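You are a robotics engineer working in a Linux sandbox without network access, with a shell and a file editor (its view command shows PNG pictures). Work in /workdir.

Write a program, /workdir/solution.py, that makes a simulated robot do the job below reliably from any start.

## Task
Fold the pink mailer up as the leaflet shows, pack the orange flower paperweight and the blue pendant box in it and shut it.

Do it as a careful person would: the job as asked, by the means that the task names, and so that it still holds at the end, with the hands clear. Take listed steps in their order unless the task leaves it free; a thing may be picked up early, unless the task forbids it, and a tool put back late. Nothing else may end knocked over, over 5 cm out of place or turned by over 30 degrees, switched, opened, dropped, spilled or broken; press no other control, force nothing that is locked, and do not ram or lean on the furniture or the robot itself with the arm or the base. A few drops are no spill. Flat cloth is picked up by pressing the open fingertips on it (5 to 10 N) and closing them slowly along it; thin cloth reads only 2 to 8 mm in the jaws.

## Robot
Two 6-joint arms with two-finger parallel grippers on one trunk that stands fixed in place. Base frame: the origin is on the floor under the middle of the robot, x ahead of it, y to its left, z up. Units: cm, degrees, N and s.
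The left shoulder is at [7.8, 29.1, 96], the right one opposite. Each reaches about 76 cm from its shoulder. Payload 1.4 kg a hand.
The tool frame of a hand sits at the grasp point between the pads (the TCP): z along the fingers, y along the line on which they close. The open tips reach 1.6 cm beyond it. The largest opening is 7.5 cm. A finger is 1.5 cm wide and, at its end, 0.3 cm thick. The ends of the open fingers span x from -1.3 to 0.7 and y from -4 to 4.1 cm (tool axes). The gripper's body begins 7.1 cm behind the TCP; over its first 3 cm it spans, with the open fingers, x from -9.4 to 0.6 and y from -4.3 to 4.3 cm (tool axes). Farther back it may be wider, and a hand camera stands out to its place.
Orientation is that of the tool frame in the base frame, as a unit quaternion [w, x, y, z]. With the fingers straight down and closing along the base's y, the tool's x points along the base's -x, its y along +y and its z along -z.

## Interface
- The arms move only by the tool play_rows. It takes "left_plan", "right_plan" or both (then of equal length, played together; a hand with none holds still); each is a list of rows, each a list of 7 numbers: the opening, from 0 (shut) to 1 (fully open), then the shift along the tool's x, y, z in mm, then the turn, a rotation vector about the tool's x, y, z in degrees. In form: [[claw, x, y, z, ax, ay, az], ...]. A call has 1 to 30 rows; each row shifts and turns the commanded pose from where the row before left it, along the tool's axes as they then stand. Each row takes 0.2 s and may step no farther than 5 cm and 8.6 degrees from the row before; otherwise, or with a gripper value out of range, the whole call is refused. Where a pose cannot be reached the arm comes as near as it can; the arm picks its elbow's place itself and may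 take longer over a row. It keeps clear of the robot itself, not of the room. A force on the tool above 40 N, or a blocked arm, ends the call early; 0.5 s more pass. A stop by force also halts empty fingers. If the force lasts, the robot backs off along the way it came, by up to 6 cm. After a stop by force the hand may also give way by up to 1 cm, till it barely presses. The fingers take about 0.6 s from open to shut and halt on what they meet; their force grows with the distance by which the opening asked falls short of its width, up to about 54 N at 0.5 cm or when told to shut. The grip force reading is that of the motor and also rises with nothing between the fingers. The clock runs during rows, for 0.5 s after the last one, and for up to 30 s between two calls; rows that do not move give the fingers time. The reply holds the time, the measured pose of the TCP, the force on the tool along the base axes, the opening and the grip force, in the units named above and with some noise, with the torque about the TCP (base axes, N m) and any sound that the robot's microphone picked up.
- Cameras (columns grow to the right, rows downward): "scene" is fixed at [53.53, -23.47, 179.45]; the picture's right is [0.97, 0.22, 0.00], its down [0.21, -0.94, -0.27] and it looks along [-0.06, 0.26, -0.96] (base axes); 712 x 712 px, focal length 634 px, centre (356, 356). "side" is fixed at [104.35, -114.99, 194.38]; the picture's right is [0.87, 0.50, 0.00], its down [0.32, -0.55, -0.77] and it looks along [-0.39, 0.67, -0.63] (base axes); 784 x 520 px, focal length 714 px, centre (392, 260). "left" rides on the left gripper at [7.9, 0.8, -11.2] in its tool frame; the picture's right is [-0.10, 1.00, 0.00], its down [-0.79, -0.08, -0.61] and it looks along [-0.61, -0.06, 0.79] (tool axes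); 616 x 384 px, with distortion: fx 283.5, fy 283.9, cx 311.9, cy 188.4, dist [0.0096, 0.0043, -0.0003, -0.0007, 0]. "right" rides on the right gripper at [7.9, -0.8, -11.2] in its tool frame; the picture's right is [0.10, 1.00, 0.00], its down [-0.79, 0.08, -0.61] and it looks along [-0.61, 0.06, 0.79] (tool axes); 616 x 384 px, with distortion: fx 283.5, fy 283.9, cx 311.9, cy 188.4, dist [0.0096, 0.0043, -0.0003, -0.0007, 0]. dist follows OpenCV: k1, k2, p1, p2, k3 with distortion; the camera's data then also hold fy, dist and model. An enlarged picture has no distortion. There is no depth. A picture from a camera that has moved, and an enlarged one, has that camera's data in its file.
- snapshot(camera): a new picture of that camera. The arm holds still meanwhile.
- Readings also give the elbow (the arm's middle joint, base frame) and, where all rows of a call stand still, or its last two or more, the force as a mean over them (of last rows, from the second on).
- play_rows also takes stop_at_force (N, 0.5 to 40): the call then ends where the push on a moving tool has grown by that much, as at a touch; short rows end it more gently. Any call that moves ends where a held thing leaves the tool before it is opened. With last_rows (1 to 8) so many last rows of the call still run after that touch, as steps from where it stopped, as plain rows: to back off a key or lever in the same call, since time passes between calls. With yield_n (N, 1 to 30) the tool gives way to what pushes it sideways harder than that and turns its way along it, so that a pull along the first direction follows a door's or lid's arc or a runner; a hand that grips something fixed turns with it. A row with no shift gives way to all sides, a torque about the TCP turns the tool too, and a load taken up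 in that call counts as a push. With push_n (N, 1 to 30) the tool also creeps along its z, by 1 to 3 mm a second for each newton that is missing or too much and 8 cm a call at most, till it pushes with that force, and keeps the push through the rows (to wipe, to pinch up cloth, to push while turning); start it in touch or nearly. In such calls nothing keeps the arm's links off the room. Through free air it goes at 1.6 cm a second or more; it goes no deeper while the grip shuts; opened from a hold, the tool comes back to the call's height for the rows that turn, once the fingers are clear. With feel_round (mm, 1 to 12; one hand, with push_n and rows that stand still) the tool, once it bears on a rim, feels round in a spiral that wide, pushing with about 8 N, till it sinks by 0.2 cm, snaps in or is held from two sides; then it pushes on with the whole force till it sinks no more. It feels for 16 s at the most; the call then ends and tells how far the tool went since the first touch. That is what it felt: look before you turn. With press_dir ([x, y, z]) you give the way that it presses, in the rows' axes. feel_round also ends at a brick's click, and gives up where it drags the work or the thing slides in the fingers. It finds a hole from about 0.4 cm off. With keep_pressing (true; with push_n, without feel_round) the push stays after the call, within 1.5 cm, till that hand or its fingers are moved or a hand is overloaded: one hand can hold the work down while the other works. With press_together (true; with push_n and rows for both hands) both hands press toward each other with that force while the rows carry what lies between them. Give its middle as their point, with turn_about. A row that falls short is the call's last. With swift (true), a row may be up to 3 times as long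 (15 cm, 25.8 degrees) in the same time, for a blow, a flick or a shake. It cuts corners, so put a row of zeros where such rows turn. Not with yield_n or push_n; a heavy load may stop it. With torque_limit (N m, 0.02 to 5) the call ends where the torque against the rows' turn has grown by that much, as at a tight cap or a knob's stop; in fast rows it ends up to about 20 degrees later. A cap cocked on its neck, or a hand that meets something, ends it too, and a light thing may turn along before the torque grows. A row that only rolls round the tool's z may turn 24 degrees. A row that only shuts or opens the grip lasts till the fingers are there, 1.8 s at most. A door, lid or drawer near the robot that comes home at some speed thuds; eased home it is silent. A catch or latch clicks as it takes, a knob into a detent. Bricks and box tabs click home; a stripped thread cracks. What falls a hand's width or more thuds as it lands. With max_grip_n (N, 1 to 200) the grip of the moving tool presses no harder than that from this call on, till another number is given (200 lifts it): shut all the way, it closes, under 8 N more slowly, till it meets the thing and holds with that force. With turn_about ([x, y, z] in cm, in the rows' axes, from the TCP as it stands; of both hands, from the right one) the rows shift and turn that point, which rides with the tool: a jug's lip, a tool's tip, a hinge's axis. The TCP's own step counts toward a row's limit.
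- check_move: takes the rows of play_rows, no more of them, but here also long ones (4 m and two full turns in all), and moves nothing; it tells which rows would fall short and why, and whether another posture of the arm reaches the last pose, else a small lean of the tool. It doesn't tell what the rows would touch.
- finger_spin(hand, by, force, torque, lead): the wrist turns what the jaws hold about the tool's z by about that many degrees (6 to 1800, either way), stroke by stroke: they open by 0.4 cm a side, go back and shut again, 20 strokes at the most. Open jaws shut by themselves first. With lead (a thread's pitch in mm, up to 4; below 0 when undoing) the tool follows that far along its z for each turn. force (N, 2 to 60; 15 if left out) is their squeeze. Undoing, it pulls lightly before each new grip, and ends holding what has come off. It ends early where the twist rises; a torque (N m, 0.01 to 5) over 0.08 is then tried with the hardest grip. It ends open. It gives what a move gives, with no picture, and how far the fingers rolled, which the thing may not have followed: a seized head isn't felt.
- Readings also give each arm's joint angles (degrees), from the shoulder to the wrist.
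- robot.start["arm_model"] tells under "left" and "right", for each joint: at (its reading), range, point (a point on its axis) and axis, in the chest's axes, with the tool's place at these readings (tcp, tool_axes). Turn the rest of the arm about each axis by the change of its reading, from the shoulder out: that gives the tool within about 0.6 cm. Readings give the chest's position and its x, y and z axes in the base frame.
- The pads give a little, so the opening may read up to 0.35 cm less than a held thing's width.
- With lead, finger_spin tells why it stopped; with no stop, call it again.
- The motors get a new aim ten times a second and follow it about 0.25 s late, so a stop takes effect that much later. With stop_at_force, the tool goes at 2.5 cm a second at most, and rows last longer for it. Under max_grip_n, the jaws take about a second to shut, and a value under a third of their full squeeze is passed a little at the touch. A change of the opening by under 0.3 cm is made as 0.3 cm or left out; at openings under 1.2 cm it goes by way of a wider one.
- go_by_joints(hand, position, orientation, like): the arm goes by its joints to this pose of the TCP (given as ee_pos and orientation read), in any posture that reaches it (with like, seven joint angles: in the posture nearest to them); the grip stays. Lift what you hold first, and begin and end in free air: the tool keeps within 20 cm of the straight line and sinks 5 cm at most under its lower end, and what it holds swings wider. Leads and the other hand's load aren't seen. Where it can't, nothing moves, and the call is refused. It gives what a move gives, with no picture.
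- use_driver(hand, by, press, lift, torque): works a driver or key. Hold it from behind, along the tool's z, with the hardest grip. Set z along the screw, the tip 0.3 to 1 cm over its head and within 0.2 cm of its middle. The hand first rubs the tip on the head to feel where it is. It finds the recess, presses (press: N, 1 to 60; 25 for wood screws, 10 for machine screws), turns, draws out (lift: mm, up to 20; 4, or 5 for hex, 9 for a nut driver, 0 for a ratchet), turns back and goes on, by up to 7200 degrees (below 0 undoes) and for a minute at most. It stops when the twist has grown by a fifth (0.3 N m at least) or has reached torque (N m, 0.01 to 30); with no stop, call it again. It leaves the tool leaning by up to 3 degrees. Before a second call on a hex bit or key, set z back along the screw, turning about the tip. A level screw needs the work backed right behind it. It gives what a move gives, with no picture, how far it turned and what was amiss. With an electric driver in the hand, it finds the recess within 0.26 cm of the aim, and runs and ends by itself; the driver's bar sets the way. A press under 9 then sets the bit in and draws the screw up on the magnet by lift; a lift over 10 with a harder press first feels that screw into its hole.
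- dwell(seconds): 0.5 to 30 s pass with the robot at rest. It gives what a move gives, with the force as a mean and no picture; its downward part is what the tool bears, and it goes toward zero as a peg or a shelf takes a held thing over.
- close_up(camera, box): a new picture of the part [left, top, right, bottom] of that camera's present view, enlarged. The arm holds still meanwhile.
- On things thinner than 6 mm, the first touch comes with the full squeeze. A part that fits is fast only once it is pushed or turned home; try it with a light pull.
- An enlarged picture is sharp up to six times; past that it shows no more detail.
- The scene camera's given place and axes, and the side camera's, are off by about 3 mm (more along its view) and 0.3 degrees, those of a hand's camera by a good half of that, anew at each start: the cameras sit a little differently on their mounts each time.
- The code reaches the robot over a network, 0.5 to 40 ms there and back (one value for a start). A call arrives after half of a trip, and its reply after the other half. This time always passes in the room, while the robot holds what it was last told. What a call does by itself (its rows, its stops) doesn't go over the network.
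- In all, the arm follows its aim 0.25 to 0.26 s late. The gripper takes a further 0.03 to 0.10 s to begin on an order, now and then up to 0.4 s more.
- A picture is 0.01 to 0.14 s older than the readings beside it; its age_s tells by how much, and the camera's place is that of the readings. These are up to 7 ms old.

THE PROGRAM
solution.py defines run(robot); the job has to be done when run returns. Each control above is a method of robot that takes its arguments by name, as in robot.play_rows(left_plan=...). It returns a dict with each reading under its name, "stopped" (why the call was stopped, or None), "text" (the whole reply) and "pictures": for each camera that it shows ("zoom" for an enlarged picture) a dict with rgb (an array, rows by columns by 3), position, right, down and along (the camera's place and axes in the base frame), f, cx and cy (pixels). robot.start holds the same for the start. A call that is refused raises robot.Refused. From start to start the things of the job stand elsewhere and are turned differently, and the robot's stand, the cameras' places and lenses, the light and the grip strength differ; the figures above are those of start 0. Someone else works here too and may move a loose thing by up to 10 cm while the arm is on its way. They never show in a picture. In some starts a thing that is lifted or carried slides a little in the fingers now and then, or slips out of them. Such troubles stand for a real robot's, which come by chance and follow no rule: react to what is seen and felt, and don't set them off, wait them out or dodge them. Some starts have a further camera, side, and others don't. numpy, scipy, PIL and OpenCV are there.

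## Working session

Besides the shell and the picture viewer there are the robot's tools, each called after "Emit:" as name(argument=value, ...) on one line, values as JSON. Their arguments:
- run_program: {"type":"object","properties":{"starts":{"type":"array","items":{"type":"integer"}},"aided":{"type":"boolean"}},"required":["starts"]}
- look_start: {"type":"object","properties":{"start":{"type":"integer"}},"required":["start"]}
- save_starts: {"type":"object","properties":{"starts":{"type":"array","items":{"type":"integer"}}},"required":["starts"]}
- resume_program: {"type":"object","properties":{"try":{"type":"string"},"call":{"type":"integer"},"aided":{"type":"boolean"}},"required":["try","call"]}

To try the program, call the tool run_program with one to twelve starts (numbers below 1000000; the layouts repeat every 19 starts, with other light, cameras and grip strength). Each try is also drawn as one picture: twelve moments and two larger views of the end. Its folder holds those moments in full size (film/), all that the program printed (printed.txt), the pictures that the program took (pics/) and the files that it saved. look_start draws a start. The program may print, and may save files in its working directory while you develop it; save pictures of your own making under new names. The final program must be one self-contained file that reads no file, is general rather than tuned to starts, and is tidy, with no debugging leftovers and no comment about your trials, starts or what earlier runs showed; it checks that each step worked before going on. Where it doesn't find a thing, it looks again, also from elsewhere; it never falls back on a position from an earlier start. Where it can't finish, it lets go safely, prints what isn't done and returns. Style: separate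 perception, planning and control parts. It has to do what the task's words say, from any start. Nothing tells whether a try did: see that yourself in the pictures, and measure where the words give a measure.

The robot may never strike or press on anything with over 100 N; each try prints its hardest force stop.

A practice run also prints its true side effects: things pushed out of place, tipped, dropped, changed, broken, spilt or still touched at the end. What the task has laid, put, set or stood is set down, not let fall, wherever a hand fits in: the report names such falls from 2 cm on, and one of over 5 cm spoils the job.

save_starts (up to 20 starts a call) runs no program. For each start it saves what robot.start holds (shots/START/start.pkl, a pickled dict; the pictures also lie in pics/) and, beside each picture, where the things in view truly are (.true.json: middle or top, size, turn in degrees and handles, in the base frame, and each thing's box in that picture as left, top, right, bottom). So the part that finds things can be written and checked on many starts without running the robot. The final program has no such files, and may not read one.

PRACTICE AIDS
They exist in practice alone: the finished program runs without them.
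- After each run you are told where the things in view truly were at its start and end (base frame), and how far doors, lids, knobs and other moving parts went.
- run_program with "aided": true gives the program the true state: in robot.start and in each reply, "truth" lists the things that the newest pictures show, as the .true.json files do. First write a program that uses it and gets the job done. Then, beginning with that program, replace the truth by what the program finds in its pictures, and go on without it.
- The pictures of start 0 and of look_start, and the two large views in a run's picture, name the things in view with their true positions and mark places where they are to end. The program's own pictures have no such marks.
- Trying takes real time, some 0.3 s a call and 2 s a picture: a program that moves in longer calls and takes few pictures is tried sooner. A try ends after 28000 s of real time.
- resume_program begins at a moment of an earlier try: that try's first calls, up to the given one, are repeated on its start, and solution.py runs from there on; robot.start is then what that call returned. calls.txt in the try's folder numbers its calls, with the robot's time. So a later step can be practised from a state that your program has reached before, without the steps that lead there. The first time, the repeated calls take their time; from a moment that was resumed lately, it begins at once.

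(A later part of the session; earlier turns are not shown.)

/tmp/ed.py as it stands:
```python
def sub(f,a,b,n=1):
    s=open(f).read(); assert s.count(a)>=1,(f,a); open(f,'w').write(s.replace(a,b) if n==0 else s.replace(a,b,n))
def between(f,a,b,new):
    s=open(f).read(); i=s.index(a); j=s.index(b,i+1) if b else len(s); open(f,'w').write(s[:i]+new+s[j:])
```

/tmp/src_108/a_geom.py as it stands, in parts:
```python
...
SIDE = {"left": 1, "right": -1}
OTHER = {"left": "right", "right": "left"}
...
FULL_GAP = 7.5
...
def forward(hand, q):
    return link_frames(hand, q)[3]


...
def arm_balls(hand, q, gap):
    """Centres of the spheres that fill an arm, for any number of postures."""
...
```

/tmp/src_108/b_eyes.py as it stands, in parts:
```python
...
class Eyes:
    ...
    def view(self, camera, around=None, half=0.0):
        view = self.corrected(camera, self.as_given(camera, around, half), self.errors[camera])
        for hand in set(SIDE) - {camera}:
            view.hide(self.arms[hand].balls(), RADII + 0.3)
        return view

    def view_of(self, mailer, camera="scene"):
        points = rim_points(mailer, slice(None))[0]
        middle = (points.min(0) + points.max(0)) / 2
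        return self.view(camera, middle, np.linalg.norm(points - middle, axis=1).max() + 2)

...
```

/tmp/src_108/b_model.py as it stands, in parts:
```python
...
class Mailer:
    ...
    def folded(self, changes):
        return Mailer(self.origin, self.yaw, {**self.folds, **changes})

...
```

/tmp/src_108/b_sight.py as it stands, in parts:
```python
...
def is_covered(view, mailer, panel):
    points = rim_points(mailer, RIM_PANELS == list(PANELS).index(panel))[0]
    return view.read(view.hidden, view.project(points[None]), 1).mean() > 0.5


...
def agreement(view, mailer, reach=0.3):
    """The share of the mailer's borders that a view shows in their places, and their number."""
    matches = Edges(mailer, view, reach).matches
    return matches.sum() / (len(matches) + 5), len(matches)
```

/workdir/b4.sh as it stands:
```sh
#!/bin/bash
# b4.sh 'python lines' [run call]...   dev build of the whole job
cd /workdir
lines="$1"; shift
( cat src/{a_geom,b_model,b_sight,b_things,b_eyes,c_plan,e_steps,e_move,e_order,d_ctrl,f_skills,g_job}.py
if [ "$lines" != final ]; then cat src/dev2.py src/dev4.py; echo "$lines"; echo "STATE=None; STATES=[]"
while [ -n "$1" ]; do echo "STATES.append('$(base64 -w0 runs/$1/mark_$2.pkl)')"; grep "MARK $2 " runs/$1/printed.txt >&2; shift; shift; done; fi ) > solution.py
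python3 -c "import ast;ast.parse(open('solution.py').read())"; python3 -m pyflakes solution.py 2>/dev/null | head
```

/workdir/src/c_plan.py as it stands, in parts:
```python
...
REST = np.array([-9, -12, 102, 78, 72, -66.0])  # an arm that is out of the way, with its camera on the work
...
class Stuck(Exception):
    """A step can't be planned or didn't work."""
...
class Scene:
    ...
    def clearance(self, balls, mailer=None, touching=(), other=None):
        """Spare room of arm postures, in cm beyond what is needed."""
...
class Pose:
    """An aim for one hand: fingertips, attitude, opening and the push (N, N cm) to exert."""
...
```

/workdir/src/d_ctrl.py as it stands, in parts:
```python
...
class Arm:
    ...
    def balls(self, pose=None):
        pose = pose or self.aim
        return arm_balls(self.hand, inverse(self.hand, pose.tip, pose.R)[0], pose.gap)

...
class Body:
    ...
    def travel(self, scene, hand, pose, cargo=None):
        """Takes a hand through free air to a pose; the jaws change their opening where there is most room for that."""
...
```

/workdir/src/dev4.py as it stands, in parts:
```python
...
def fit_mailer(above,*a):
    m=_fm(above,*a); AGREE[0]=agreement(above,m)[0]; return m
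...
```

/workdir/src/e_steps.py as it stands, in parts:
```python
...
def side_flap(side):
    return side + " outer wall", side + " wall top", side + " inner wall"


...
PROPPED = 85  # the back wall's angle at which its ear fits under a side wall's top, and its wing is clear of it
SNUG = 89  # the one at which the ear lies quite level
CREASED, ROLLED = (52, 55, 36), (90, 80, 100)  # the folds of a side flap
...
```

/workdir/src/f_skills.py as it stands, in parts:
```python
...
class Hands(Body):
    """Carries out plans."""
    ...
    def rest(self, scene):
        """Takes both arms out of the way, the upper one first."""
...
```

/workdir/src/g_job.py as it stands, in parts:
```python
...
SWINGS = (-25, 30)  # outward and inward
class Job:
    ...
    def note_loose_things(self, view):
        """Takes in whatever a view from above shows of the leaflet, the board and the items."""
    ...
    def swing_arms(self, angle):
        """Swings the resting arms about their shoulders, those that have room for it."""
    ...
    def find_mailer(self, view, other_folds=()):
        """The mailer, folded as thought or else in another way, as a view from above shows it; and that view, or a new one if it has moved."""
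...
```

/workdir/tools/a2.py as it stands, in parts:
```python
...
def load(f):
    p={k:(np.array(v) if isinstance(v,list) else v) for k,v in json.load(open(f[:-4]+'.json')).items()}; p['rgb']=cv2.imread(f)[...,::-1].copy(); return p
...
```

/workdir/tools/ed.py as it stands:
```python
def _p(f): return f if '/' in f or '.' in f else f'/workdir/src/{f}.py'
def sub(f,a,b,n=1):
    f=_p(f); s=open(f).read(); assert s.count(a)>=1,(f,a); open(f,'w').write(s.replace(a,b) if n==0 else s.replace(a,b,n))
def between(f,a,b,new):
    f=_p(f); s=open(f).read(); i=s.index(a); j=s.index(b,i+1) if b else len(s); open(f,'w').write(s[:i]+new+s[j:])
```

```bash
cd /workdir; for f in /tmp/dry_{14,9,2}.txt; do tail -n1 $f; done; grep -c 'STUCK\|CANNOT\|Trace\|Trying' /tmp/dry_{15,14,9,2}.txt; grep -h -o "agree [0-9.]*" runs/108*/printed.txt | sort | uniq -c | head -8; grep "Trying\|^TEXT" runs/108*/printed.txt | grep -v "heard: click\|left the tool\|start129" | sed 's/runs.108_start//; s/.printed.txt//' | cut -c1-220; python3 tools/brief.py 108_start124 | cut -c1-170 | tail -32
```

```text
END 14 cpu 81
END 9 cpu 23
END 2 cpu 36
/tmp/dry_15.txt:0
/tmp/dry_14.txt:0
/tmp/dry_9.txt:0
/tmp/dry_2.txt:0
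      1 agree 0.77
      3 agree 0.80
      2 agree 0.81
      6 agree 0.82
      3 agree 0.83
      1 agree 0.84
      4 agree 0.85
      6 agree 0.86
114:Trying to fold in the left front ear: no free way for the left arm
124:TEXT 104 ['stopped in row 1 (left hand): the force on the tool passed its limit at 40 N (the readings are from after the stop); the commanded pose is now the measured one']
124:Trying to raise the edge of the front wall: an arm was stopped by what it met
124:Trying to pack: the orange flower paperweight isn't where it was
124:Trying to tip the lid: the left hand is held up
128:Trying to roll in the right side: the arms can't get at it
(shift0.1) => 38.5,11.5,-79 #289
[l2] => 38.5,11.6,-79 #304
lift left inner wall @304 [l2] => 38.9,11.5,-79 #319
lift left inner wall @319 mv [ 38 6 -78] (shift0.1) => 38.6,5.8,-78 #332
[l2] => 38.9,5.5,-78 #347
lift left inner wall @347 [l2] => 38.9,5.3,-78 LIW=21 #361
lift right inner wall @361 [r2] => 38.9,5.6,-78 RIW=18 #376
left front ear @376 [l10] => 39.3,5.7,-78 LFE=93 #408
right front ear @408 [r4] => 39.4,5.7,-79 RFE=91 #439
right back ear @439 [r9] => 39.2,5.7,-79 RBE=94 #469
left back ear @469 [l20] => 39.4,5.4,-81 BW=41 LBE=88 LLW=49 #499
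roll in the right side @499 mv [ 44.21 1.52 -80.96] (shift0.1) => 44.5,1.3,-82 BW=46 #512
mv [ 42.23 18.78 -75.85] (shift0.1) => 41.9,9.5,-79 BW=42 #527
(shift0.1) => 41.0,13.9,-79 #540
(shift0.1) => 42.5,18.2,-77 BW=46 #554
[r112] <604 ['stopped in row 2 (right hand): the held thing left the tool; the commanded pose is now the measured one'> <607 ['stopped in row 1 (right hand): the held thi
roll in the left side @633 mv [ 44.28 2.31 -88.5 ] (shift0.1) => 43.3,10.5,-82 #646
(shift0.1) => 44.4,2.2,-88 #660
[l37] <717 ['heard: click']> => 44.5,2.1,-89 LFE=89 LIW=98 LLW=81 LOW=90 LWT=81 ERR [-0.53, 0.32, -0.23] LLW-30 #728
[r8] => 44.7,2.8,-89  ERR [-0.51, 0.37, 0.17] LLW-26 #751
[r12] !!the orange flower paperweight isn't where it was => 44.7,2.8,-89  ERR [-0.51, 0.38, 0.15] LLW-24 #766
[r12] => 44.7,2.9,-89  ERR [-0.51, 0.32, 0.12] LLW-22 #793
left lid wing @801 [l4] => 44.2,3.4,-88 LLW=91 #825
bend the right lid wing @825 [r12] => 44.1,3.4,-89 RLW=63 #849
right lid wing @849 [r13] => 43.8,3.4,-89 RLW=91 #874
bend the tuck flap @874 [l9] => 44.1,3.3,-90 TF=50 #897
tuck flap @897 [l6] => 44.2,3.1,-88 TF=54 #923
tuck flap @923 [l7] <942 ['stopped in row 1 (left hand): the held thing left the tool; the commanded pose is now the measured one']> => 43.5,3.0,-89 TF=82 #950
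tip the lid @950 [l13] <968 ['stopped in row 1 (left hand): the held thing left the tool; the commanded pose is now the measured one']> !!the left hand is held up => 42.7
tip the lid @978 [l13] <996 ['stopped in row 29 (left hand): the held thing left the tool; the commanded pose is now the measured one'> <999 ['stopped in row 1 (left hand
shut the lid @1006 [l0] => 41.5,3.6,-90 L=84 TF=95 ERR [-0.52, 0.32, 0.75] TF-10 RLW-31 #1035
press the lid home @1035 [l0] => 42.4,4.0,-90 L=91 TF=88 ERR [-0.6, 0.24, 0.76] RFE+27 RLW-29 #1053
```

```bash
cd /workdir; python3 tools/brief.py 108_start124 | cut -c1-150 | head -16; python3 tools/log.py 108_start124 98 107 | cut -c1-200; for r in runs/108_start*; do echo -n "$(basename $r): "; grep -c "STEP raise the edge" $r/printed.txt | tr '\n' ' '; grep "^  plan" $r/printed.txt | awk '{if($3>50)printf "%s ",$3}'; echo; done; sed -n '/^def plan_lift_edge/,/^def fold_angles/p' src/e_steps.py
```

```text
=> 26.6,-7.8,-60 #57
lift front wall @57 mv [ 28 15 -62] (drag13.7) => 28.7,2.7,-56 #68
(drag8.5) => 28.7,13.1,-62 #79
[l17] => 29.3,13.3,-61 FW=9 #94
lift front wall @94 [l9] <104 ['stopped in row 1 (left hand): the force on the tool passed its limit at 40 N (the readings are from afte> !!an arm was
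front wall @115 mv [ 30 12 -38] (drag8.1) => 30.2,11.9,-46 #125
(drag8.2) => 30.2,11.9,-42 #135
[r36] => 30.4,11.7,-42 FW=92 RFE=-29 LFE=-32 #174
raise the edge of a back ear @174 mv [ 28 -12 -78] (shift0.1) => 28.9,-0.7,-66 #187
(shift4.1) => 28.5,-12.3,-78 #201
[r44] => 28.2,-11.2,-77 RBE=18 #216
back wall @216 mv [ 28 -9 -86] (shift8.6) => 28.3,-9.4,-86 #230
[r42] => 28.4,-9.3,-86 RBE=24 BW=43 #261
lift left inner wall @261 mv [ 38 12 -78] (shift11.2) => 33.7,1.2,-82 BW=38 #277
(shift0.1) => 38.5,11.5,-79 #289
[l2] => 38.5,11.6,-79 #304
98 lift_edge>trim |L 2.9,-7.6,0.6 lag 0.1,0.1,0.1 ld 0,0,0 f 1,1,-2 g 7.52/0
99 lift_edge>trim |L 2.9,-7.5,0.6 lag 0.1,0.1,0.1 ld 0,0,0 f -5,0,0 g 7.52/0
100 lift_edge |L 3.3,-7.5,-0.1 lag -0.3,0.0,0.4 ld 0,0,-25 f 1,1,-27 g 7.48/0
101 lift_edge>set_jaws |L 3.2,-7.9,-0.1 lag -0.2,0.4,0.4 ld 0,0,-25 f -2,5,-26 g 5.56/15
102 lift_edge |L 3.2,-7.0,1.6 lag -0.2,0.6,1.2 ld 0,0,-25 f 4,5,-23 g 4.80/17
103 lift_edge>wait
104 lift_edge |L 3.1,-7.4,2.4 lag -0.1,0.9,3.5 ld 0,0,0 f -6,-3,-3 g 5.48/0 stopped in row 1 (left hand): the force on the tool passed its limit at 40 N (the readings
105 release>let_go |L 3.1,-7.9,3.1 lag 0.0,0.5,-0.7 ld 0,0,0 f -7,-2,-2 g 7.44/0
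106 release>let_go |L 4.9,-4.3,4.7 lag -0.4,-0.3,0.8 ld 0,0,0 f 7,4,-2 g 7.48/0
107 release |L 4.8,-4.1,7.1 lag -0.2,-0.4,1.4 ld 0,0,0 f 1,2,2 g 7.48/0
108_start114: 5 
108_start118: 5 
108_start120: 5 62 75 
108_start122: 5 
108_start124: 8 112 
108_start125: 5 
108_start126: 5 
108_start127: 5 
108_start128: 6 
108_start129: 3 106 
108_start130: 7 
108_start98: 5 
def plan_lift_edge(scene, panel, roll):
    """One fingertip stands behind a flat panel's crease, the other at its edge; the hand then rolls over the first."""
    mailer = scene.mailer
    out = mailer.axes @ PANELS[panel][2]
    along = np.cross(out, Z)
    attitudes = swung(with_jaws(out, -Z), out, range(-30, 31, 6))
    plans = []
    for u, v in FREE_EDGES[panel.replace("left ", "").replace("right ", "")]:
        foot = mailer.at(u * PANELS[panel][2][0] or u, v, CARD) - out * (STRADDLE_GAP - 0.8)

        def place(height, foot=foot):
            return lambda R: foot + R[..., 1] * np.sign(R[..., 1] @ out)[..., None] * STRADDLE_GAP / 2 + Z * (height + 0.55 * np.abs(R[..., 2, :1]))

        stations = [Station(place(height), lambda R: (R[..., 2, 0] / 0.3) ** 2, STRADDLE_GAP, touching=tuple(PANELS), steady=60, turned=turn(along, angle))
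                    for height, angle in ((2.5, -2.5), (0, -2.5), (0, roll / 2), (0, roll), (3, roll))]
        down = -STRADDLE_PRESS * Z
        stations[1:4] = [station.straining(np.r_[down, share * np.cross(-out * STRADDLE_GAP / 2, down)]) for station, share in zip(stations[1:4], (0.5, 0.9, 0.8))]
        for hand in SIDE:
            plans.append(plan_alone(scene, hand, stations, attitudes))
            plans[-1].foot, plans[-1].along, plans[-1].roll = foot, along, roll
    return cheapest(plans)


def fold_angles(start, top, step):
```

```bash
cd /workdir; ./py <<'EOF'
from ed import *
between('g_job','    def look(self, doubtful=()):','    # ---------------------------------------------------------------- folding','''    def see_mailer(self, doubtful, swing):
        """How the mailer lies and is folded, seen with the resting arms swung by an angle; None if the views don't bear that out."""
        self.swing_arms(swing)
        mailer, above = self.find_mailer(self.eyes.view_of(self.mailer), doubtful)
        self.hands.rest(self.scene)
        others = [self.eyes.view_of(mailer, hand) for hand in SIDE]
        for angle in SWINGS:
            if any(all(is_covered(view, mailer, panel) for view in (above, *others[2:])) for panel in doubtful):
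                self.swing_arms(angle)
                others.append(self.eyes.view_of(mailer))
        self.hands.rest(self.scene)
        mailer = fit_mailer(above, others, mailer, doubtful)
        return mailer if agreement(above, mailer)[0] > 0.3 else None

    def look(self, doubtful=()):
        """Takes the arms out of the way and sees how the mailer lies and is folded, and where the items are.

        doubtful gives the panels that have been worked on, with the folds that they have if not those thought.
        """
        self.hands.rest(self.scene)
        mailer = next(filter(None, (self.see_mailer(doubtful, swing) for swing in (0, *SWINGS))), None)
        if not mailer:
            raise Stuck("the mailer isn't to be seen lying on its base")
        for side in self.hands.locked:  # its inner folds are better known than they are seen
            if mailer.folds[side + " outer wall"] > 75:
                mailer = mailer.folded(dict(zip(side_flap(side)[1:], ROLLED[1:])))
        self.scene.mailer = mailer
        if not self.packed:
            self.note_loose_things(self.eyes.view("scene"))

''')
between('g_job','    def swing_arms(self, angle):','    def views_from_above','''    def swing_arms(self, angle):
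        """Swings the resting arms about their shoulders, those that have room for it."""
        if angle == 0:
            return self.hands.rest(self.scene)
        posture = REST + [angle, 0, 0, 0, 0, 0]
        for hand in SIDE:
            room = self.scene.clearance(arm_balls(hand, posture, FULL_GAP), other=self.hands.arms[OTHER[hand]].balls())
            if room > 2 and (self.scene.table or angle > 0):
                with suppress(Stuck):
                    self.hands.travel(self.scene, hand, Pose(*forward(hand, posture), FULL_GAP))

''')
EOF
grep -n "at_rest" -A3 src/d_ctrl.py | head -12; python3 - <<'EOF'
import pickle
L=pickle.load(open('/workdir/pics/layouts.pkl','rb'))
for k in range(19): print(k,L[k][0][:2].round(1),round(L[k][1]),end='; ')
EOF
```

```text
49:    def at_rest(self):
50-        return np.abs(self.aim_joints - REST).max() < 1
51-
52-    def balls(self, pose=None):
--
210:        width = arm.gap if cargo is not None else gap if arm.at_rest else max(gap, arm.gap)
211-        way = plan_transit(scene, hand, arm.aim_joints, goal, width, self.arms[OTHER[hand]].balls(), cargo)
212-        if not self.play({hand: arm.rows_through(way, gap) + arm.rows_to(pose) + arm.rows_to(pose)}):
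213-            raise Stuck(f"something left the {hand} hand on its way")
0 [38.7 13.6] -58; 1 [38.4  5.8] -64; 2 [32.6 17.4] -14; 3 [41.7 17.9] -62; 4 [32.5 10.6] -63; 5 [35.1 20.4] -127; 6 [38.5 16.4] -103; 7 [48.9 22.3] -105; 8 [32.4 13.9] -73; 9 [41.8 21.5] -86; 10 [26.7 -7.2] -59; 11 [30.5 11.7] -20; 12 [32.4 11.4] -57; 13 [37.4 20.5] -64; 14 [22.6  9.1] -50; 15 [30.6 13. ] -18; 16 [27.1 10.2] -46; 17 [38.1  9.6] -7; 18 [46.  23.6] -114; 
```

```bash
cd /workdir; ./b4.sh 'UNTIL=0' && python3 tools/off2.py 9 | grep -v '^$' | tail -4; NOPACK=1 python3 tools/dry.py 9 5 >/dev/null 2>&1; tail -qn1 /tmp/dry_{9,5}.txt; grep -c 'STUCK\|CANNOT\|Trace\|Trying' /tmp/dry_{9,5}.txt
cat > /tmp/lines.py <<'EOF'
def prepare(job):
    c=job.hands.robot.T.get('pink mailer',{}).get('centre',[0,0])[:2]
    if min(np.linalg.norm(np.subtract(c,p)) for p in ((38.7,13.6),(38.4,5.8),(41.8,21.5)))<1.6:
        fs=Hands.fold_side; st=side_step
        def stress(*a):
            global PROPPED,SNUG
            if not hasattr(job,'stressed'): job.stressed=1; PROPPED,SNUG=82,81; print('STRESS')
            return st(*a)
        def fold_side(s,*a):
            global PROPPED,SNUG
            try: return fs(s,*a)
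            finally: PROPPED,SNUG=85,89
        Hands.fold_side=fold_side; globals()['side_step']=stress
EOF
./b4.sh "$(cat /tmp/lines.py)"; rm -rf /tmp/src_109; cp -r src /tmp/src_109
```

```text
   calibrate 0.88 cpu 10.3
LOOK [ 41.58  21.44 -85.53]  agree 0.92 cpu 1.5
MARK 58  stage 0 t 0.0 real 14
cpu 14.0
END 9 cpu 23
END 5 cpu 56
/tmp/dry_9.txt:0
/tmp/dry_5.txt:0
```

Emit:
run_program(starts=[131,132,133,134,135,137,138,140,142,147,148,129], aided=true)

```text
start 131: the program ran to its end; ended at 1669 s after 886 calls; force stops 0; side effects: none; picture: runs/109_start131/film.png
truly, at the start (base frame, cm): pink mailer middle [38.3, 10.7, 74.1], turned -7.0 degrees; orange flower paperweight middle [60.4, -5.4, 76.2], turned 138.0 degrees; pink mailer inside top [38.4, 11.1, 74.3], turned -7.0 degrees; blue pendant box middle [53.4, -13.3, 76.1], turned 143.0 degrees; pink mailer back wall middle [39.3, 18.5, 74.1], turned to -0.0 degrees (shut 90.0, open 0.0); pink mailer left back ear middle [28.6, 19.6, 74.1], turned to 0.0 degrees (shut 90.0, open 0.0); pink mailer left lid wing middle [30.6, 27.3, 74.1], turned to 0.0 degrees (shut 90.0, open 0.0); pink mailer lid middle [40.2, 26.1, 74.1], turned to -0.0 degrees (shut 90.0, open 0.0); pink mailer left outer wall middle [26.9, 12.1, 74.1], turned to -0.0 degrees (shut 90.0, open 0.0); pink mailer left wall top middle [24.0, 12.5, 74.1], turned to -0.0 degrees (shut 90.0, open 0.0); pink mailer tuck flap middle [41.0, 33.3, 74.1], turned to -0.0 degrees (shut 90.0, open 0.0); pink mailer left inner wall middle [21.1, 12.8, 74.1], turned to -0.0 degrees (shut 90.0, open 0.0); pink mailer right back ear middle [49.9, 17.1, 74.1], turned to 0.0 degrees (shut 90.0, open 0.0); pink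 mailer right lid wing middle [49.7, 25.0, 74.1], turned to 0.0 degrees (shut 90.0, open 0.0); pink mailer front wall middle [37.4, 3.0, 74.1], turned to 0.0 degrees (shut 90.0, open 0.0); pink mailer left front ear middle [26.8, 4.4, 74.1], turned to -0.0 degrees (shut 90.0, open 0.0)
truly, at the end (base frame, cm): pink mailer middle [41.9, 4.8, 74.1], turned -89.0 degrees; orange flower paperweight middle [41.9, 1.1, 75.4], turned 129.0 degrees; pink mailer inside top [42.3, 4.8, 74.3], turned -89.0 degrees; blue pendant box middle [42.4, 7.8, 75.3], turned 90.0 degrees; pink mailer left wall top middle [41.8, 13.3, 79.5], turned to 83.5 degrees (shut 90.0, open 0.0); pink mailer left front ear middle [38.9, 13.3, 76.7], turned to 89.4 degrees (shut 90.0, open 0.0); pink mailer left outer wall middle [41.8, 13.6, 76.8], turned to 89.5 degrees (shut 90.0, open 0.0); pink mailer left lid wing middle [41.9, 12.5, 77.3], turned to 90.7 degrees (shut 90.0, open 0.0); pink mailer left inner wall middle [41.8, 12.9, 77.0], turned to 95.7 degrees (shut 90.0, open 0.0); mailer leaflet middle [57.9, 38.9, 87.3], turned -49.0 degrees; pink mailer left back ear middle [44.7, 13.3, 76.6], turned to 89.4 degrees (shut 90.0, open 0.0); pink mailer lid middle [41.9, 4.8, 79.3], turned to 91.0 degrees (shut 90.0, open 0.0); pink mailer front wall middle [36.7, 4.7, 76.8], turned to 89.3 degrees (shut 90.0, open 0.0); pink mailer tuck flap middle [37.0, 4.7, 76.8], turned to 88.5 degrees (shut 90.0, open 0.0); pink mailer right wall top middle [42.0, -3.7, 79.5], turned to 81.5 degrees (shut 90.0, open 0.0); pink mailer right front ear middle [39.0, -3.8, 76.7], turned to 89.4 degrees (shut 90.0, open 0.0)
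truly, parts that move: pink mailer back wall turns from 90 (shut) to 0 (open) degrees: -0 at the start, -0.1 to 91.5 on the way, 91.1 at the end; pink mailer left back ear turns from 90 (shut) to 0 (open) degrees: 0 at the start, 0 to 158 on the way, 89.4 at the end; pink mailer left lid wing turns from 90 (shut) to 0 (open) degrees: 0 at the start, -1.7 to 152.3 on the way, 90.7 at the end; pink mailer lid turns from 90 (shut) to 0 (open) degrees: -0 at the start, -8.5 to 91.5 on the way, 91 at the end; pink mailer left outer wall turns from 90 (shut) to 0 (open) degrees: -0 at the start, -0.2 to 90.6 on the way, 89.5 at the end; pink mailer left wall top turns from 90 (shut) to 0 (open) degrees: -0 at the start, -0 to 89.3 on the way, 83.5 at the end; pink mailer tuck flap turns from 90 (shut) to 0 (open) degrees: -0 at the start, -3.6 to 138.8 on the way, 88.5 at the end; pink mailer left inner wall turns from 90 (shut) to 0 (open) degrees: -0 at the start, -0 to 109.7 on the way, 95.7 at the end
LWT=83 LIW=96 LLW=91 | err [-0.19  0.28  0.34] LWT=-3 LIW=4
MARK 760  stage 7 t 0 real 2566
STAGE tuck the lid in
STEP bend the tuck flap call 760
  plan left 7
   in_place [-0.01  0.02  0.19] 0.89 83
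LOOK [ 42.55   6.1  -93.72] FW=92 BW=90 TF=57 RFE=88 RBE=91 ROW=89 RWT=80 RIW=100 RLW=90 LFE=83 LBE=88 LOW=90 LWT=80 LIW=100 LLW=91 agree 0.86 cpu 5.5
TRUE [ 42.7   5.8 -94. ] FW=91 BW=90 L=1 TF=55 RFE=90 RBE=89 ROW=90 RWT=82 RIW=98 RLW=89 LFE=90 LBE=89 LOW=90 LWT=83 LIW=96 LLW=91 | err [-0.15  0.3   0.28] LFE=-7 LWT=-3 LIW=4
MARK 784  stage 8 t 0 real 2692
STEP fold in the tuck flap call 784
  plan left 5
   in_place [0.01 0.02 0.21] 0.89 131
LOOK [ 42.47   5.84 -91.18] FW=92 BW=91 TF=56 RFE=88 RBE=91 ROW=89 RWT=80 RIW=100 RLW=90 LFE=88 LBE=88 LOW=90 LWT=80 LIW=100 LLW=90 agree 0.89 cpu 5.0
TRUE [ 42.6   5.6 -91. ] FW=91 BW=90 TF=55 RFE=90 RBE=89 ROW=90 RWT=82 RIW=98 RLW=89 LFE=89 LBE=89 LOW=90 LWT=83 LIW=96 LLW=91 | err [-0.13  0.24 -0.18] LWT=-3 LIW=4
MARK 807  stage 8 t 0 real 2754
STEP fold in the tuck flap call 807
  plan left 6
   in_place [-0.01  0.02  0.16] 0.90 136
LOOK [ 43.07   5.63 -89.47] FW=92 BW=91 L=1 TF=85 RFE=88 RBE=91 ROW=89 RWT=80 RIW=100 RLW=90 LFE=92 LBE=88 LOW=90 LWT=80 LIW=100 LLW=90 agree 0.90 cpu 5.8
TRUE [ 43.3   5.3 -90. ] FW=91 BW=91 L=2 TF=83 RFE=90 RBE=89 ROW=90 RWT=82 RIW=98 RLW=89 LFE=89 LBE=90 LOW=90 LWT=83 LIW=96 LLW=91 | err [-0.23  0.33  0.53] LWT=-3 LIW=4
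MARK 829  stage 8 t 0 real 2820
STEP tip the lid call 829
  plan left 10
   in_place [0.01 0.02 0.28] 0.87 91
TEXT 846 ['stopped in row 17 (left hand): the held thing left the tool; the commanded pose is now the measured one']
LOOK [ 41.94   4.97 -90.17] FW=92 BW=91 L=31 TF=83 RFE=88 RBE=91 ROW=90 RWT=80 RIW=100 RLW=91 LFE=92 LBE=88 LOW=90 LWT=80 LIW=100 LLW=92 agree 0.92 cpu 5.8
TRUE [ 42.1   4.7 -90. ] FW=91 BW=91 L=30 TF=83 RFE=90 RBE=90 ROW=90 RWT=82 RIW=98 RLW=89 LFE=90 LBE=89 LOW=90 LWT=83 LIW=96 LLW=91 | err [-0.16  0.27 -0.17] LWT=-3 LIW=4
MARK 856  stage 8 t 0 real 2901
STEP shut the lid call 856
  plan left 0
   in_place [0.01 0.01 0.02] 0.81 52
LOOK [ 41.73   4.99 -89.4 ] FW=90 BW=91 L=91 TF=83 RFE=88 RBE=91 ROW=89 RWT=80 RIW=100 RLW=76 LFE=92 LBE=88 LOW=89 LWT=80 LIW=100 LLW=60 agree 0.91 cpu 6.2
TRUE [ 41.9   4.8 -89. ] FW=89 BW=91 L=91 TF=88 RFE=89 RBE=90 ROW=90 RWT=82 RIW=98 RLW=89 LFE=89 LBE=89 LOW=90 LWT=84 LIW=96 LLW=91 | err [-0.17  0.19 -0.4 ] TF=-5 RLW=-13 LWT=-4 LIW=4 LLW=-30
MARK 886  stage 8 t 0 real 3004

start 132: the program ran to its end; ended at 1992 s after 1085 calls; force stops 0; side effects: none; picture: runs/109_start132/film.png
truly, at the start (base frame, cm): pink mailer middle [46.5, 23.8, 74.1], turned -114.0 degrees; orange flower paperweight middle [49.0, -13.9, 76.2], turned -143.0 degrees; pink mailer inside top [46.9, 23.6, 74.3], turned -114.0 degrees; blue pendant box middle [55.3, -22.3, 76.1], turned -138.0 degrees; pink mailer left front ear middle [43.9, 36.7, 74.1], turned to -0.0 degrees (shut 90.0, open 0.0); pink mailer front wall middle [39.4, 26.9, 74.1], turned to 0.0 degrees (shut 90.0, open 0.0); pink mailer left wall top middle [52.4, 37.0, 74.1], turned to -0.0 degrees (shut 90.0, open 0.0); pink mailer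 left outer wall middle [51.2, 34.3, 74.1], turned to -0.0 degrees (shut 90.0, open 0.0); pink mailer left inner wall middle [53.6, 39.6, 74.1], turned to -0.0 degrees (shut 90.0, open 0.0); pink mailer right front ear middle [35.2, 17.1, 74.1], turned to -0.0 degrees (shut 90.0, open 0.0); purple gift board middle [52.6, -18.7, 74.5], turned -143.0 degrees
truly, at the end (base frame, cm): pink mailer middle [44.1, 6.8, 74.1], turned -85.0 degrees; orange flower paperweight middle [49.0, -13.9, 76.2], turned -143.0 degrees; pink mailer inside top [44.5, 6.8, 74.3], turned -85.0 degrees; blue pendant box middle [55.3, -22.3, 76.1], turned -138.0 degrees; pink mailer left lid wing middle [48.8, 16.8, 84.5], turned to 0.1 degrees (shut 90.0, open 0.0); pink mailer left inner wall middle [42.6, 23.7, 75.6], turned to 34.8 degrees (shut 90.0, open 0.0); pink mailer left front ear middle [40.4, 15.0, 76.6], turned to 90.3 degrees (shut 90.0, open 0.0); pink mailer left wall top middle [42.8, 21.2, 74.2], turned to -1.2 degrees (shut 90.0, open 0.0); pink mailer tuck flap middle [50.0, 7.3, 91.7], turned to -0.0 degrees (shut 90.0, open 0.0); pink mailer left outer wall middle [43.0, 18.2, 74.2], turned to 0.1 degrees (shut 90.0, open 0.0); pink mailer left back ear middle [46.3, 15.5, 76.7], turned to 90.0 degrees (shut 90.0, open 0.0); pink mailer lid middle [49.6, 7.3, 84.4], turned to -0.5 degrees (shut 90.0, open 0.0); pink mailer front wall middle [39.0, 6.3, 76.8], turned to 90.9 degrees (shut 90.0, open 0.0); purple gift board middle [52.6, -18.7, 74.5], turned -143.0 degrees; pink mailer back wall middle [49.3, 7.2, 76.8], turned to 87.8 degrees (shut 90.0, open 0.0); pink mailer right lid wing middle [50.5, -2.3, 84.5], turned to 0.9 degrees (shut 90.0, open 0.0)
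truly, parts that move: pink mailer left front ear turns from 90 (shut) to 0 (open) degrees: -0 at the start, -73.8 to 162.9 on the way, 90.3 at the end; pink mailer front wall turns from 90 (shut) to 0 (open) degrees: 0 at the start, 0 to 159.5 on the way, 90.9 at the end; pink mailer left wall top turns from 90 (shut) to 0 (open) degrees: -0 at the start, -1.4 to 8.2 on the way, -1.2 at the end; pink mailer left outer wall turns from 90 (shut) to 0 (open) degrees: -0 at the start, -1.7 to 12.6 on the way, 0.1 at the end; pink mailer left inner wall turns from 90 (shut) to 0 (open) degrees: -0 at the start, -0.4 to 81.2 on the way, 34.8 at the end; pink mailer right front ear turns from 90 (shut) to 0 (open) degrees: -0 at the start, -73.8 to 153.9 on the way, 89.5 at the end; pink mailer right outer wall turns from 90 (shut) to 0 (open) degrees: -0 at the start, -0.1 to 90.6 on the way, 89.6 at the end; pink mailer right wall top turns from 90 (shut) to 0 (open) degrees: -0 at the start, -0.2 to 93.3 on the way, 79.3 at the end
 -82] cpu 0.7
  move to [ 43  14 -82]
   plan_move (array([ 43.,  14., -82.]), 'left', np.float64(0.1), [array([ 3.  , -5.07,  3.3 ])]) cpu 2.7
   in_place [-0.03 -0.01 -0.12] 0.89 148
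LOOK [ 43.45  14.24 -81.75] FW=91 BW=89 RFE=96 RBE=90 ROW=90 RWT=80 RIW=100 LFE=90 LBE=92 LWT=8 LIW=24 agree 0.92 cpu 2.9
TRUE [ 42.9  14.2 -82. ] FW=91 BW=89 RFE=90 RBE=89 ROW=90 RWT=79 RIW=100 RLW=1 LFE=89 LBE=91 LWT=-1 LIW=33 | err [0.55 0.04 0.25] RFE=7 LWT=9 LIW=-9
MARK 738  stage 5 t 0 real 2418
  plan left 21
   in_place [-0.02 -0.01 -0.06] 0.91 223
LOOK [ 43.56  13.82 -81.63] FW=91 BW=89 RFE=96 RBE=90 ROW=90 RWT=80 RIW=100 RLW=1 LFE=90 LBE=91 LWT=8 LIW=24 agree 0.92 cpu 10.9
TRUE [ 43.   13.8 -82. ] FW=91 BW=88 RFE=89 RBE=89 ROW=90 RWT=81 RIW=98 RLW=1 LFE=90 LBE=91 LWT=-1 LIW=34 | err [0.56 0.02 0.37] RFE=7 LWT=9 LIW=-9
MARK 822  stage 5 t 0 real 2711
STEP roll in the left side call 822
  plan left 20
LOOK [ 43.32  13.68 -80.91] FW=90 BW=88 RFE=96 RBE=90 ROW=90 RWT=80 RIW=100 LFE=91 LBE=91 LWT=8 LIW=25 agree 0.91 cpu 10.2
TRUE [ 42.8  13.7 -81. ] FW=90 BW=88 RFE=89 RBE=89 ROW=90 RWT=83 RIW=96 RLW=1 LFE=90 LBE=90 LWT=-1 LIW=34 | err [ 0.52 -0.02  0.09] RFE=7 RIW=4 LWT=9 LIW=-10
MARK 907  stage 5 t 0 real 3007
STEP roll in the left side call 907
   find_place [ 43   8 -82] cpu 0.7
  move to [ 43   8 -82]
   plan_move (array([ 43.,   8., -82.]), 'left', np.float64(0.1), [array([ 3.  , -5.13,  3.3 ])]) cpu 2.9
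LOOK [ 43.34   8.06 -82.6 ] FW=91 BW=88 RFE=82 RBE=89 ROW=90 RWT=80 RIW=100 RLW=1 LFE=91 LBE=90 LWT=8 LIW=25 agree 0.92 cpu 3.0
TRUE [ 42.8   8.  -82. ] FW=90 BW=88 RFE=89 RBE=89 ROW=90 RWT=83 RIW=96 RLW=1 LFE=90 LBE=90 LWT=-1 LIW=35 | err [ 0.54  0.06 -0.6 ] RFE=-7 RIW=4 LWT=9 LIW=-10
MARK 919  stage 5 t 0 real 3037
  plan left 18
LOOK [ 43.98   7.39 -83.84] FW=91 BW=88 TF=1 RFE=83 RBE=89 ROW=90 RWT=80 RIW=100 RLW=1 LFE=89 LBE=90 LWT=8 LIW=25 agree 0.92 cpu 9.3
TRUE [ 43.4   7.3 -84. ] FW=91 BW=88 RFE=89 RBE=89 ROW=90 RWT=81 RIW=98 LFE=89 LBE=90 LWT=-1 LIW=35 | err [0.58 0.09 0.16] RFE=-7 LWT=9 LIW=-10
MARK 1002  stage 5 t 0 real 3318
STEP roll in the left side call 1002
  plan left 21
LOOK [ 44.64   6.82 -84.93] FW=91 BW=88 RFE=84 RBE=89 ROW=90 RWT=80 RIW=100 RLW=1 LFE=91 LBE=90 LWT=8 LIW=25 agree 0.92 cpu 9.9
TRUE [ 44.1   6.8 -85. ] FW=91 BW=88 RFE=90 RBE=89 ROW=90 RWT=79 RIW=100 LFE=90 LBE=90 LWT=-1 LIW=35 | err [0.54 0.02 0.07] RFE=-6 LWT=9 LIW=-10
MARK 1085  stage 5 t 0 real 3590
STUCK failed to roll in the left side

start 133: the program ran to its end; ended at 1652 s after 869 calls; force stops 0; side effects: none; picture: runs/109_start133/film.png
truly, at the start (base frame, cm): pink mailer middle [39.1, 13.8, 74.1], turned -58.0 degrees; orange flower paperweight middle [53.4, -9.9, 76.2], turned -124.0 degrees; pink mailer inside top [39.4, 14.0, 74.3], turned -58.0 degrees; blue pendant box middle [62.1, -15.8, 76.1], turned -119.0 degrees; pink mailer left front ear middle [26.9, 18.8, 74.1], turned to -0.0 degrees (shut 90.0, open 0.0); pink mailer front wall middle [32.5, 9.6, 74.1], turned to 0.0 degrees (shut 90.0, open 0.0); pink mailer left outer wall middle [33.0, 23.5, 74.1], turned to -0.0 degrees (shut 90.0, open 0.0); pink mailer left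 wall top middle [31.4, 26.0, 74.1], turned to -0.0 degrees (shut 90.0, open 0.0); pink mailer left inner wall middle [29.9, 28.5, 74.1], turned to -0.0 degrees (shut 90.0, open 0.0); pink mailer left back ear middle [39.9, 26.9, 74.1], turned to 0.0 degrees (shut 90.0, open 0.0); pink mailer back wall middle [45.7, 17.9, 74.1], turned to -0.0 degrees (shut 90.0, open 0.0); pink mailer right front ear middle [38.2, 0.6, 74.1], turned to -0.0 degrees (shut 90.0, open 0.0); pink mailer right outer wall middle [45.2, 4.0, 74.1], turned to -0.0 degrees (shut 90.0, open 0.0); pink mailer right wall top middle [46.7, 1.5, 74.1], turned to -0.0 degrees (shut 90.0, open 0.0); pink mailer right back ear middle [51.2, 8.7, 74.1], turned to 0.0 degrees (shut 90.0, open 0.0); pink mailer left lid wing middle [47.1, 30.1, 74.1], turned to 0.0 degrees (shut 90.0, open 0.0)
truly, at the end (base frame, cm): pink mailer middle [42.6, 11.9, 74.1], turned -84.0 degrees; orange flower paperweight middle [43.5, 8.4, 75.4], turned -107.0 degrees; pink mailer inside top [43.0, 12.0, 74.3], turned -84.0 degrees; blue pendant box middle [42.2, 15.3, 75.3], turned -84.0 degrees; pink mailer left wall top middle [41.6, 20.4, 79.5], turned to 80.7 degrees (shut 90.0, open 0.0); pink mailer left front ear middle [38.7, 20.1, 76.7], turned to 89.4 degrees (shut 90.0, open 0.0); pink mailer left outer wall middle [41.6, 20.7, 76.8], turned to 89.5 degrees (shut 90.0, open 0.0); pink mailer left lid wing middle [41.7, 19.6, 77.3], turned to 88.9 degrees (shut 90.0, open 0.0); pink mailer left inner wall middle [41.6, 20.0, 77.0], turned to 98.5 degrees (shut 90.0, open 0.0); pink mailer left back ear middle [44.4, 20.7, 76.6], turned to 89.5 degrees (shut 90.0, open 0.0); pink mailer lid middle [42.6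, 11.9, 79.2], turned to 91.3 degrees (shut 90.0, open 0.0); pink mailer front wall middle [37.4, 11.3, 76.8], turned to 89.3 degrees (shut 90.0, open 0.0); pink mailer tuck flap middle [37.7, 11.4, 76.7], turned to 88.2 degrees (shut 90.0, open 0.0); pink mailer back wall middle [47.6, 12.5, 76.8], turned to 91.2 degrees (shut 90.0, open 0.0); mailer leaflet middle [61.1, 44.1, 87.3], turned -34.0 degrees; pink mailer right wall top middle [43.5, 3.5, 79.5], turned to 79.1 degrees (shut 90.0, open 0.0)
truly, parts that move: pink mailer left front ear turns from 90 (shut) to 0 (open) degrees: -0 at the start, -63.7 to 156.6 on the way, 89.4 at the end; pink mailer front wall turns from 90 (shut) to 0 (open) degrees: 0 at the start, 0 to 156.3 on the way, 89.3 at the end; pink mailer left outer wall turns from 90 (shut) to 0 (open) degrees: -0 at the start, -0.1 to 90.6 on the way, 89.5 at the end; pink mailer left wall top turns from 90 (shut) to 0 (open) degrees: -0 at the start, -0.2 to 95.1 on the way, 80.7 at the end; pink mailer left inner wall turns from 90 (shut) to 0 (open) degrees: -0 at the start, -0.1 to 109.4 on the way, 98.5 at the end; pink mailer left back ear turns from 90 (shut) to 0 (open) degrees: 0 at the start, 0 to 154 on the way, 89.5 at the end; pink mailer back wall turns from 90 (shut) to 0 (open) degrees: -0 at the start, -0 to 91.5 on the way, 91.2 at the end; pink mailer right front ear turns from 90 (shut) to 0 (open) degrees: -0 at the start, -63.7 to 155.3 on the way, 89.4 at the end
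0 ROW=90 RWT=79 RIW=100 RLW=62 LFE=90 LBE=89 LOW=90 LWT=81 LIW=98 LLW=91 | err [-0.08  0.37  0.46] 
MARK 746  stage 7 t 0 real 2538
STEP fold in the right lid wing call 746
  plan right 17
   in_place [ 0.    0.   -0.03] 0.94 144
LOOK [ 42.06  13.21 -83.01] FW=92 BW=92 L=-2 TF=1 RFE=92 RBE=88 ROW=91 RWT=80 RIW=100 RLW=93 LFE=92 LBE=91 LOW=90 LWT=80 LIW=100 LLW=92 agree 0.93 cpu 3.4
TRUE [ 42.1  12.9 -83. ] FW=91 BW=90 RFE=90 RBE=90 ROW=90 RWT=79 RIW=100 RLW=92 LFE=90 LBE=89 LOW=90 LWT=81 LIW=98 LLW=91 | err [-0.04  0.31 -0.01] 
MARK 771  stage 7 t 0 real 2646
STAGE tuck the lid in
STEP bend the tuck flap call 771
  plan left 12
   in_place [ 0.    0.   -0.01] 0.88 101
LOOK [ 41.73  13.13 -83.99] FW=92 BW=91 TF=57 RFE=96 RBE=88 ROW=91 RWT=80 RIW=100 RLW=93 LFE=92 LBE=91 LOW=90 LWT=80 LIW=100 LLW=90 agree 0.87 cpu 5.3
TRUE [ 41.8  12.8 -84. ] FW=91 BW=90 L=1 TF=56 RFE=90 RBE=90 ROW=90 RWT=79 RIW=100 RLW=92 LFE=90 LBE=89 LOW=90 LWT=81 LIW=98 LLW=89 | err [-0.07  0.33  0.01] RFE=7
MARK 794  stage 8 t 0 real 2787
STEP fold in the tuck flap call 794
  plan left 1
   in_place [-0.01 -0.    0.1 ] 0.85 117
LOOK [ 42.19  12.67 -82.62] FW=91 BW=92 TF=82 RFE=88 RBE=88 ROW=92 RWT=80 RIW=100 RLW=93 LFE=92 LBE=91 LOW=90 LWT=80 LIW=100 LLW=89 agree 0.91 cpu 4.6
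TRUE [ 42.3  12.3 -83. ] FW=91 BW=91 L=1 TF=80 RFE=90 RBE=89 ROW=90 RWT=79 RIW=100 RLW=92 LFE=90 LBE=90 LOW=90 LWT=81 LIW=98 LLW=89 | err [-0.11  0.37  0.38] 
MARK 818  stage 8 t 0 real 2850
STEP tip the lid call 818
  plan left 9
   in_place [ 0.   -0.01  0.07] 0.90 90
TEXT 833 ['stopped in row 28 (left hand): the held thing left the tool; the commanded pose is now the measured one']
LOOK [ 41.86  12.13 -83.23] FW=91 BW=92 L=33 TF=82 RFE=88 RBE=88 ROW=91 RWT=80 RIW=100 RLW=92 LFE=92 LBE=91 LOW=90 LWT=80 LIW=100 LLW=89 agree 0.93 cpu 12.0
TRUE [ 41.9  11.8 -83. ] FW=91 BW=91 L=33 TF=80 RFE=90 RBE=90 ROW=90 RWT=79 RIW=100 RLW=92 LFE=90 LBE=90 LOW=90 LWT=81 LIW=98 LLW=89 | err [-0.04  0.33 -0.23] 
MARK 843  stage 8 t 0 real 2930
STEP shut the lid call 843
  plan left 0
   in_place [0.01 0.01 0.12] 0.88 54
LOOK [ 42.48  12.32 -83.37] FW=90 BW=92 L=92 TF=85 RFE=116 RBE=88 ROW=92 RWT=80 RIW=100 RLW=71 LFE=88 LBE=91 LOW=90 LWT=80 LIW=100 LLW=66 agree 0.90 cpu 19.5
TRUE [ 42.6  11.9 -84. ] FW=89 BW=91 L=91 TF=88 RFE=89 RBE=90 ROW=90 RWT=79 RIW=100 RLW=92 LFE=89 LBE=90 LOW=90 LWT=81 LIW=98 LLW=89 | err [-0.12  0.42  0.63] TF=-4 RFE=26 RLW=-21 LLW=-23
MARK 869  stage 8 t 0 real 3047

start 134: the program ran to its end; ended at 1580 s after 800 calls; force stops 0; side effects: none; picture: runs/109_start134/film.png
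truly, at the start (base frame, cm): pink mailer middle [38.4, 5.9, 74.1], turned -64.0 degrees; orange flower paperweight middle [62.3, -12.0, 76.2], turned -70.0 degrees; pink mailer inside top [38.8, 6.1, 74.3], turned -64.0 degrees; blue pendant box middle [72.1, -8.4, 76.1], turned -65.0 degrees; pink mailer left outer wall middle [33.4, 16.3, 74.1], turned to -0.0 degrees (shut 90.0, open 0.0); pink mailer left front ear middle [26.8, 12.2, 74.1], turned to -0.0 degrees (shut 90.0, open 0.0); pink mailer left wall top middle [32.1, 18.9, 74.1], turned to -0.0 degrees (shut 90.0, open 0.0); pink mailer left inner wall middle [30.8, 21.6, 74.1], turned to -0.0 degrees (shut 90.0, open 0.0); pink mailer front wall middle [31.4, 2.5, 74.1], turned to 0.0 degrees (shut 90.0, open 0.0); pink mailer left back ear middle [40.6, 18.9, 74.1], turned to 0.0 degrees (shut 90.0, open 0.0); pink mailer back wall middle [45.5, 9.3, 74.1], turned to -0.0 degrees (shut 90.0, open 0.0); pink mailer left lid wing middle [48.2, 21.4, 74.1], turned to 0.0 degrees (shut 90.0, open 0.0); pink mailer right front ear middle [36.2, -7.1, 74.1], turned to -0.0 degrees (shut 90.0, open 0.0); pink mailer right outer wall middle [43.5, -4.4, 74.1], turned to -0.0 degrees (shut 90.0, open 0.0); pink mailer lid middle [52.3, 12.7, 74.1], turned to -0.0 degrees (shut 90.0, open 0.0); pink mailer right back ear middle [50.0, -0.4, 74.1], turned to 0.0 degrees (shut 90.0, open 0.0)
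truly, at the end (base frame, cm): pink mailer middle [44.0, 13.9, 74.1], turned -81.0 degrees; orange flower paperweight middle [45.4, 10.3, 75.4], turned -70.0 degrees; pink mailer inside top [44.4, 14.0, 74.3], turned -81.0 degrees; blue pendant box middle [43.6, 17.6, 75.3], turned -82.0 degrees; pink mailer left wall top middle [42.6, 22.4, 79.5], turned to 80.4 degrees (shut 90.0, open 0.0); pink mailer left front ear middle [39.7, 21.9, 76.7], turned to 89.4 degrees (shut 90.0, open 0.0); pink mailer left lid wing middle [42.8, 21.6, 77.3], turned to 88.8 degrees (shut 90.0, open 0.0); pink mailer left outer wall middle [42.6, 22.7, 76.8], turned to 89.5 degrees (shut 90.0, open 0.0); pink mailer left inner wall middle [42.7, 22.0, 77.0], turned to 98.8 degrees (shut 90.0, open 0.0); pink mailer left back ear middle [45.5, 22.8, 76.6], turned to 89.5 degrees (shut 90.0, open 0.0); pink mailer lid middle [44.0, 14.0, 79.3], turned to 91.1 degrees (shut 90.0, open 0.0); pink mailer front wall middle [38.9, 13.1, 76.8], turned to 89.3 degrees (shut 90.0, open 0.0); pink mailer tuck flap middle [39.2, 13.2, 76.8], turned to 88.5 degrees (shut 90.0, open 0.0); pink mailer back wall middle [49.0, 14.8, 76.8], turned to 91.2 degrees (shut 90.0, open 0.0); pink mailer right wall top middle [45.4, 5.5, 79.5], turned to 80.3 degrees (shut 90.0, open 0.0); mailer leaflet middle [63.1, 40.2, 87.3], turned -39.0 degrees
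truly, parts that move: pink mailer left outer wall turns from 90 (shut) to 0 (open) degrees: -0 at the start, -0.2 to 90.5 on the way, 89.5 at the end; pink mailer left front ear turns from 90 (shut) to 0 (open) degrees: -0 at the start, -30.7 to 145.6 on the way, 89.4 at the end; pink mailer left wall top turns from 90 (shut) to 0 (open) degrees: -0 at the start, -0.1 to 91.4 on the way, 80.4 at the end; pink mailer left inner wall turns from 90 (shut) to 0 (open) degrees: -0 at the start, -0 to 112 on the way, 98.8 at the end; pink mailer front wall turns from 90 (shut) to 0 (open) degrees: 0 at the start, 0 to 147.5 on the way, 89.3 at the end; pink mailer left back ear turns from 90 (shut) to 0 (open) degrees: 0 at the start, 0 to 153.4 on the way, 89.5 at the end; pink mailer back wall turns from 90 (shut) to 0 (open) degrees: -0 at the start, -0 to 91.5 on the way, 91.2 at the end; pink mailer left lid wing turns from 90 (shut) to 0 (open) degrees: 0 at the start, 0 to 153.4 on the way, 88.8 at the end
 LFE=90 LBE=89 LOW=90 LWT=80 LIW=99 LLW=91 | err [-0.7   0.07  0.12] RFE=6
MARK 683  stage 7 t 0 real 2341
STAGE tuck the lid in
STEP bend the tuck flap call 683
  plan left 12
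   in_place [-0.    0.01  0.12] 0.90 93
LOOK [ 41.83  13.73 -81.55] FW=92 BW=90 TF=55 RFE=92 RBE=88 ROW=90 RWT=80 RIW=100 RLW=92 LFE=87 LBE=88 LOW=90 LWT=80 LIW=100 LLW=88 agree 0.94 cpu 5.3
TRUE [ 42.6  13.6 -82. ] FW=91 BW=90 L=1 TF=54 RFE=90 RBE=89 ROW=90 RWT=80 RIW=99 RLW=91 LFE=90 LBE=89 LOW=90 LWT=80 LIW=99 LLW=89 | err [-0.77  0.13  0.45] 
MARK 706  stage 8 t 0 real 2477
STEP fold in the tuck flap call 706
  plan left 1
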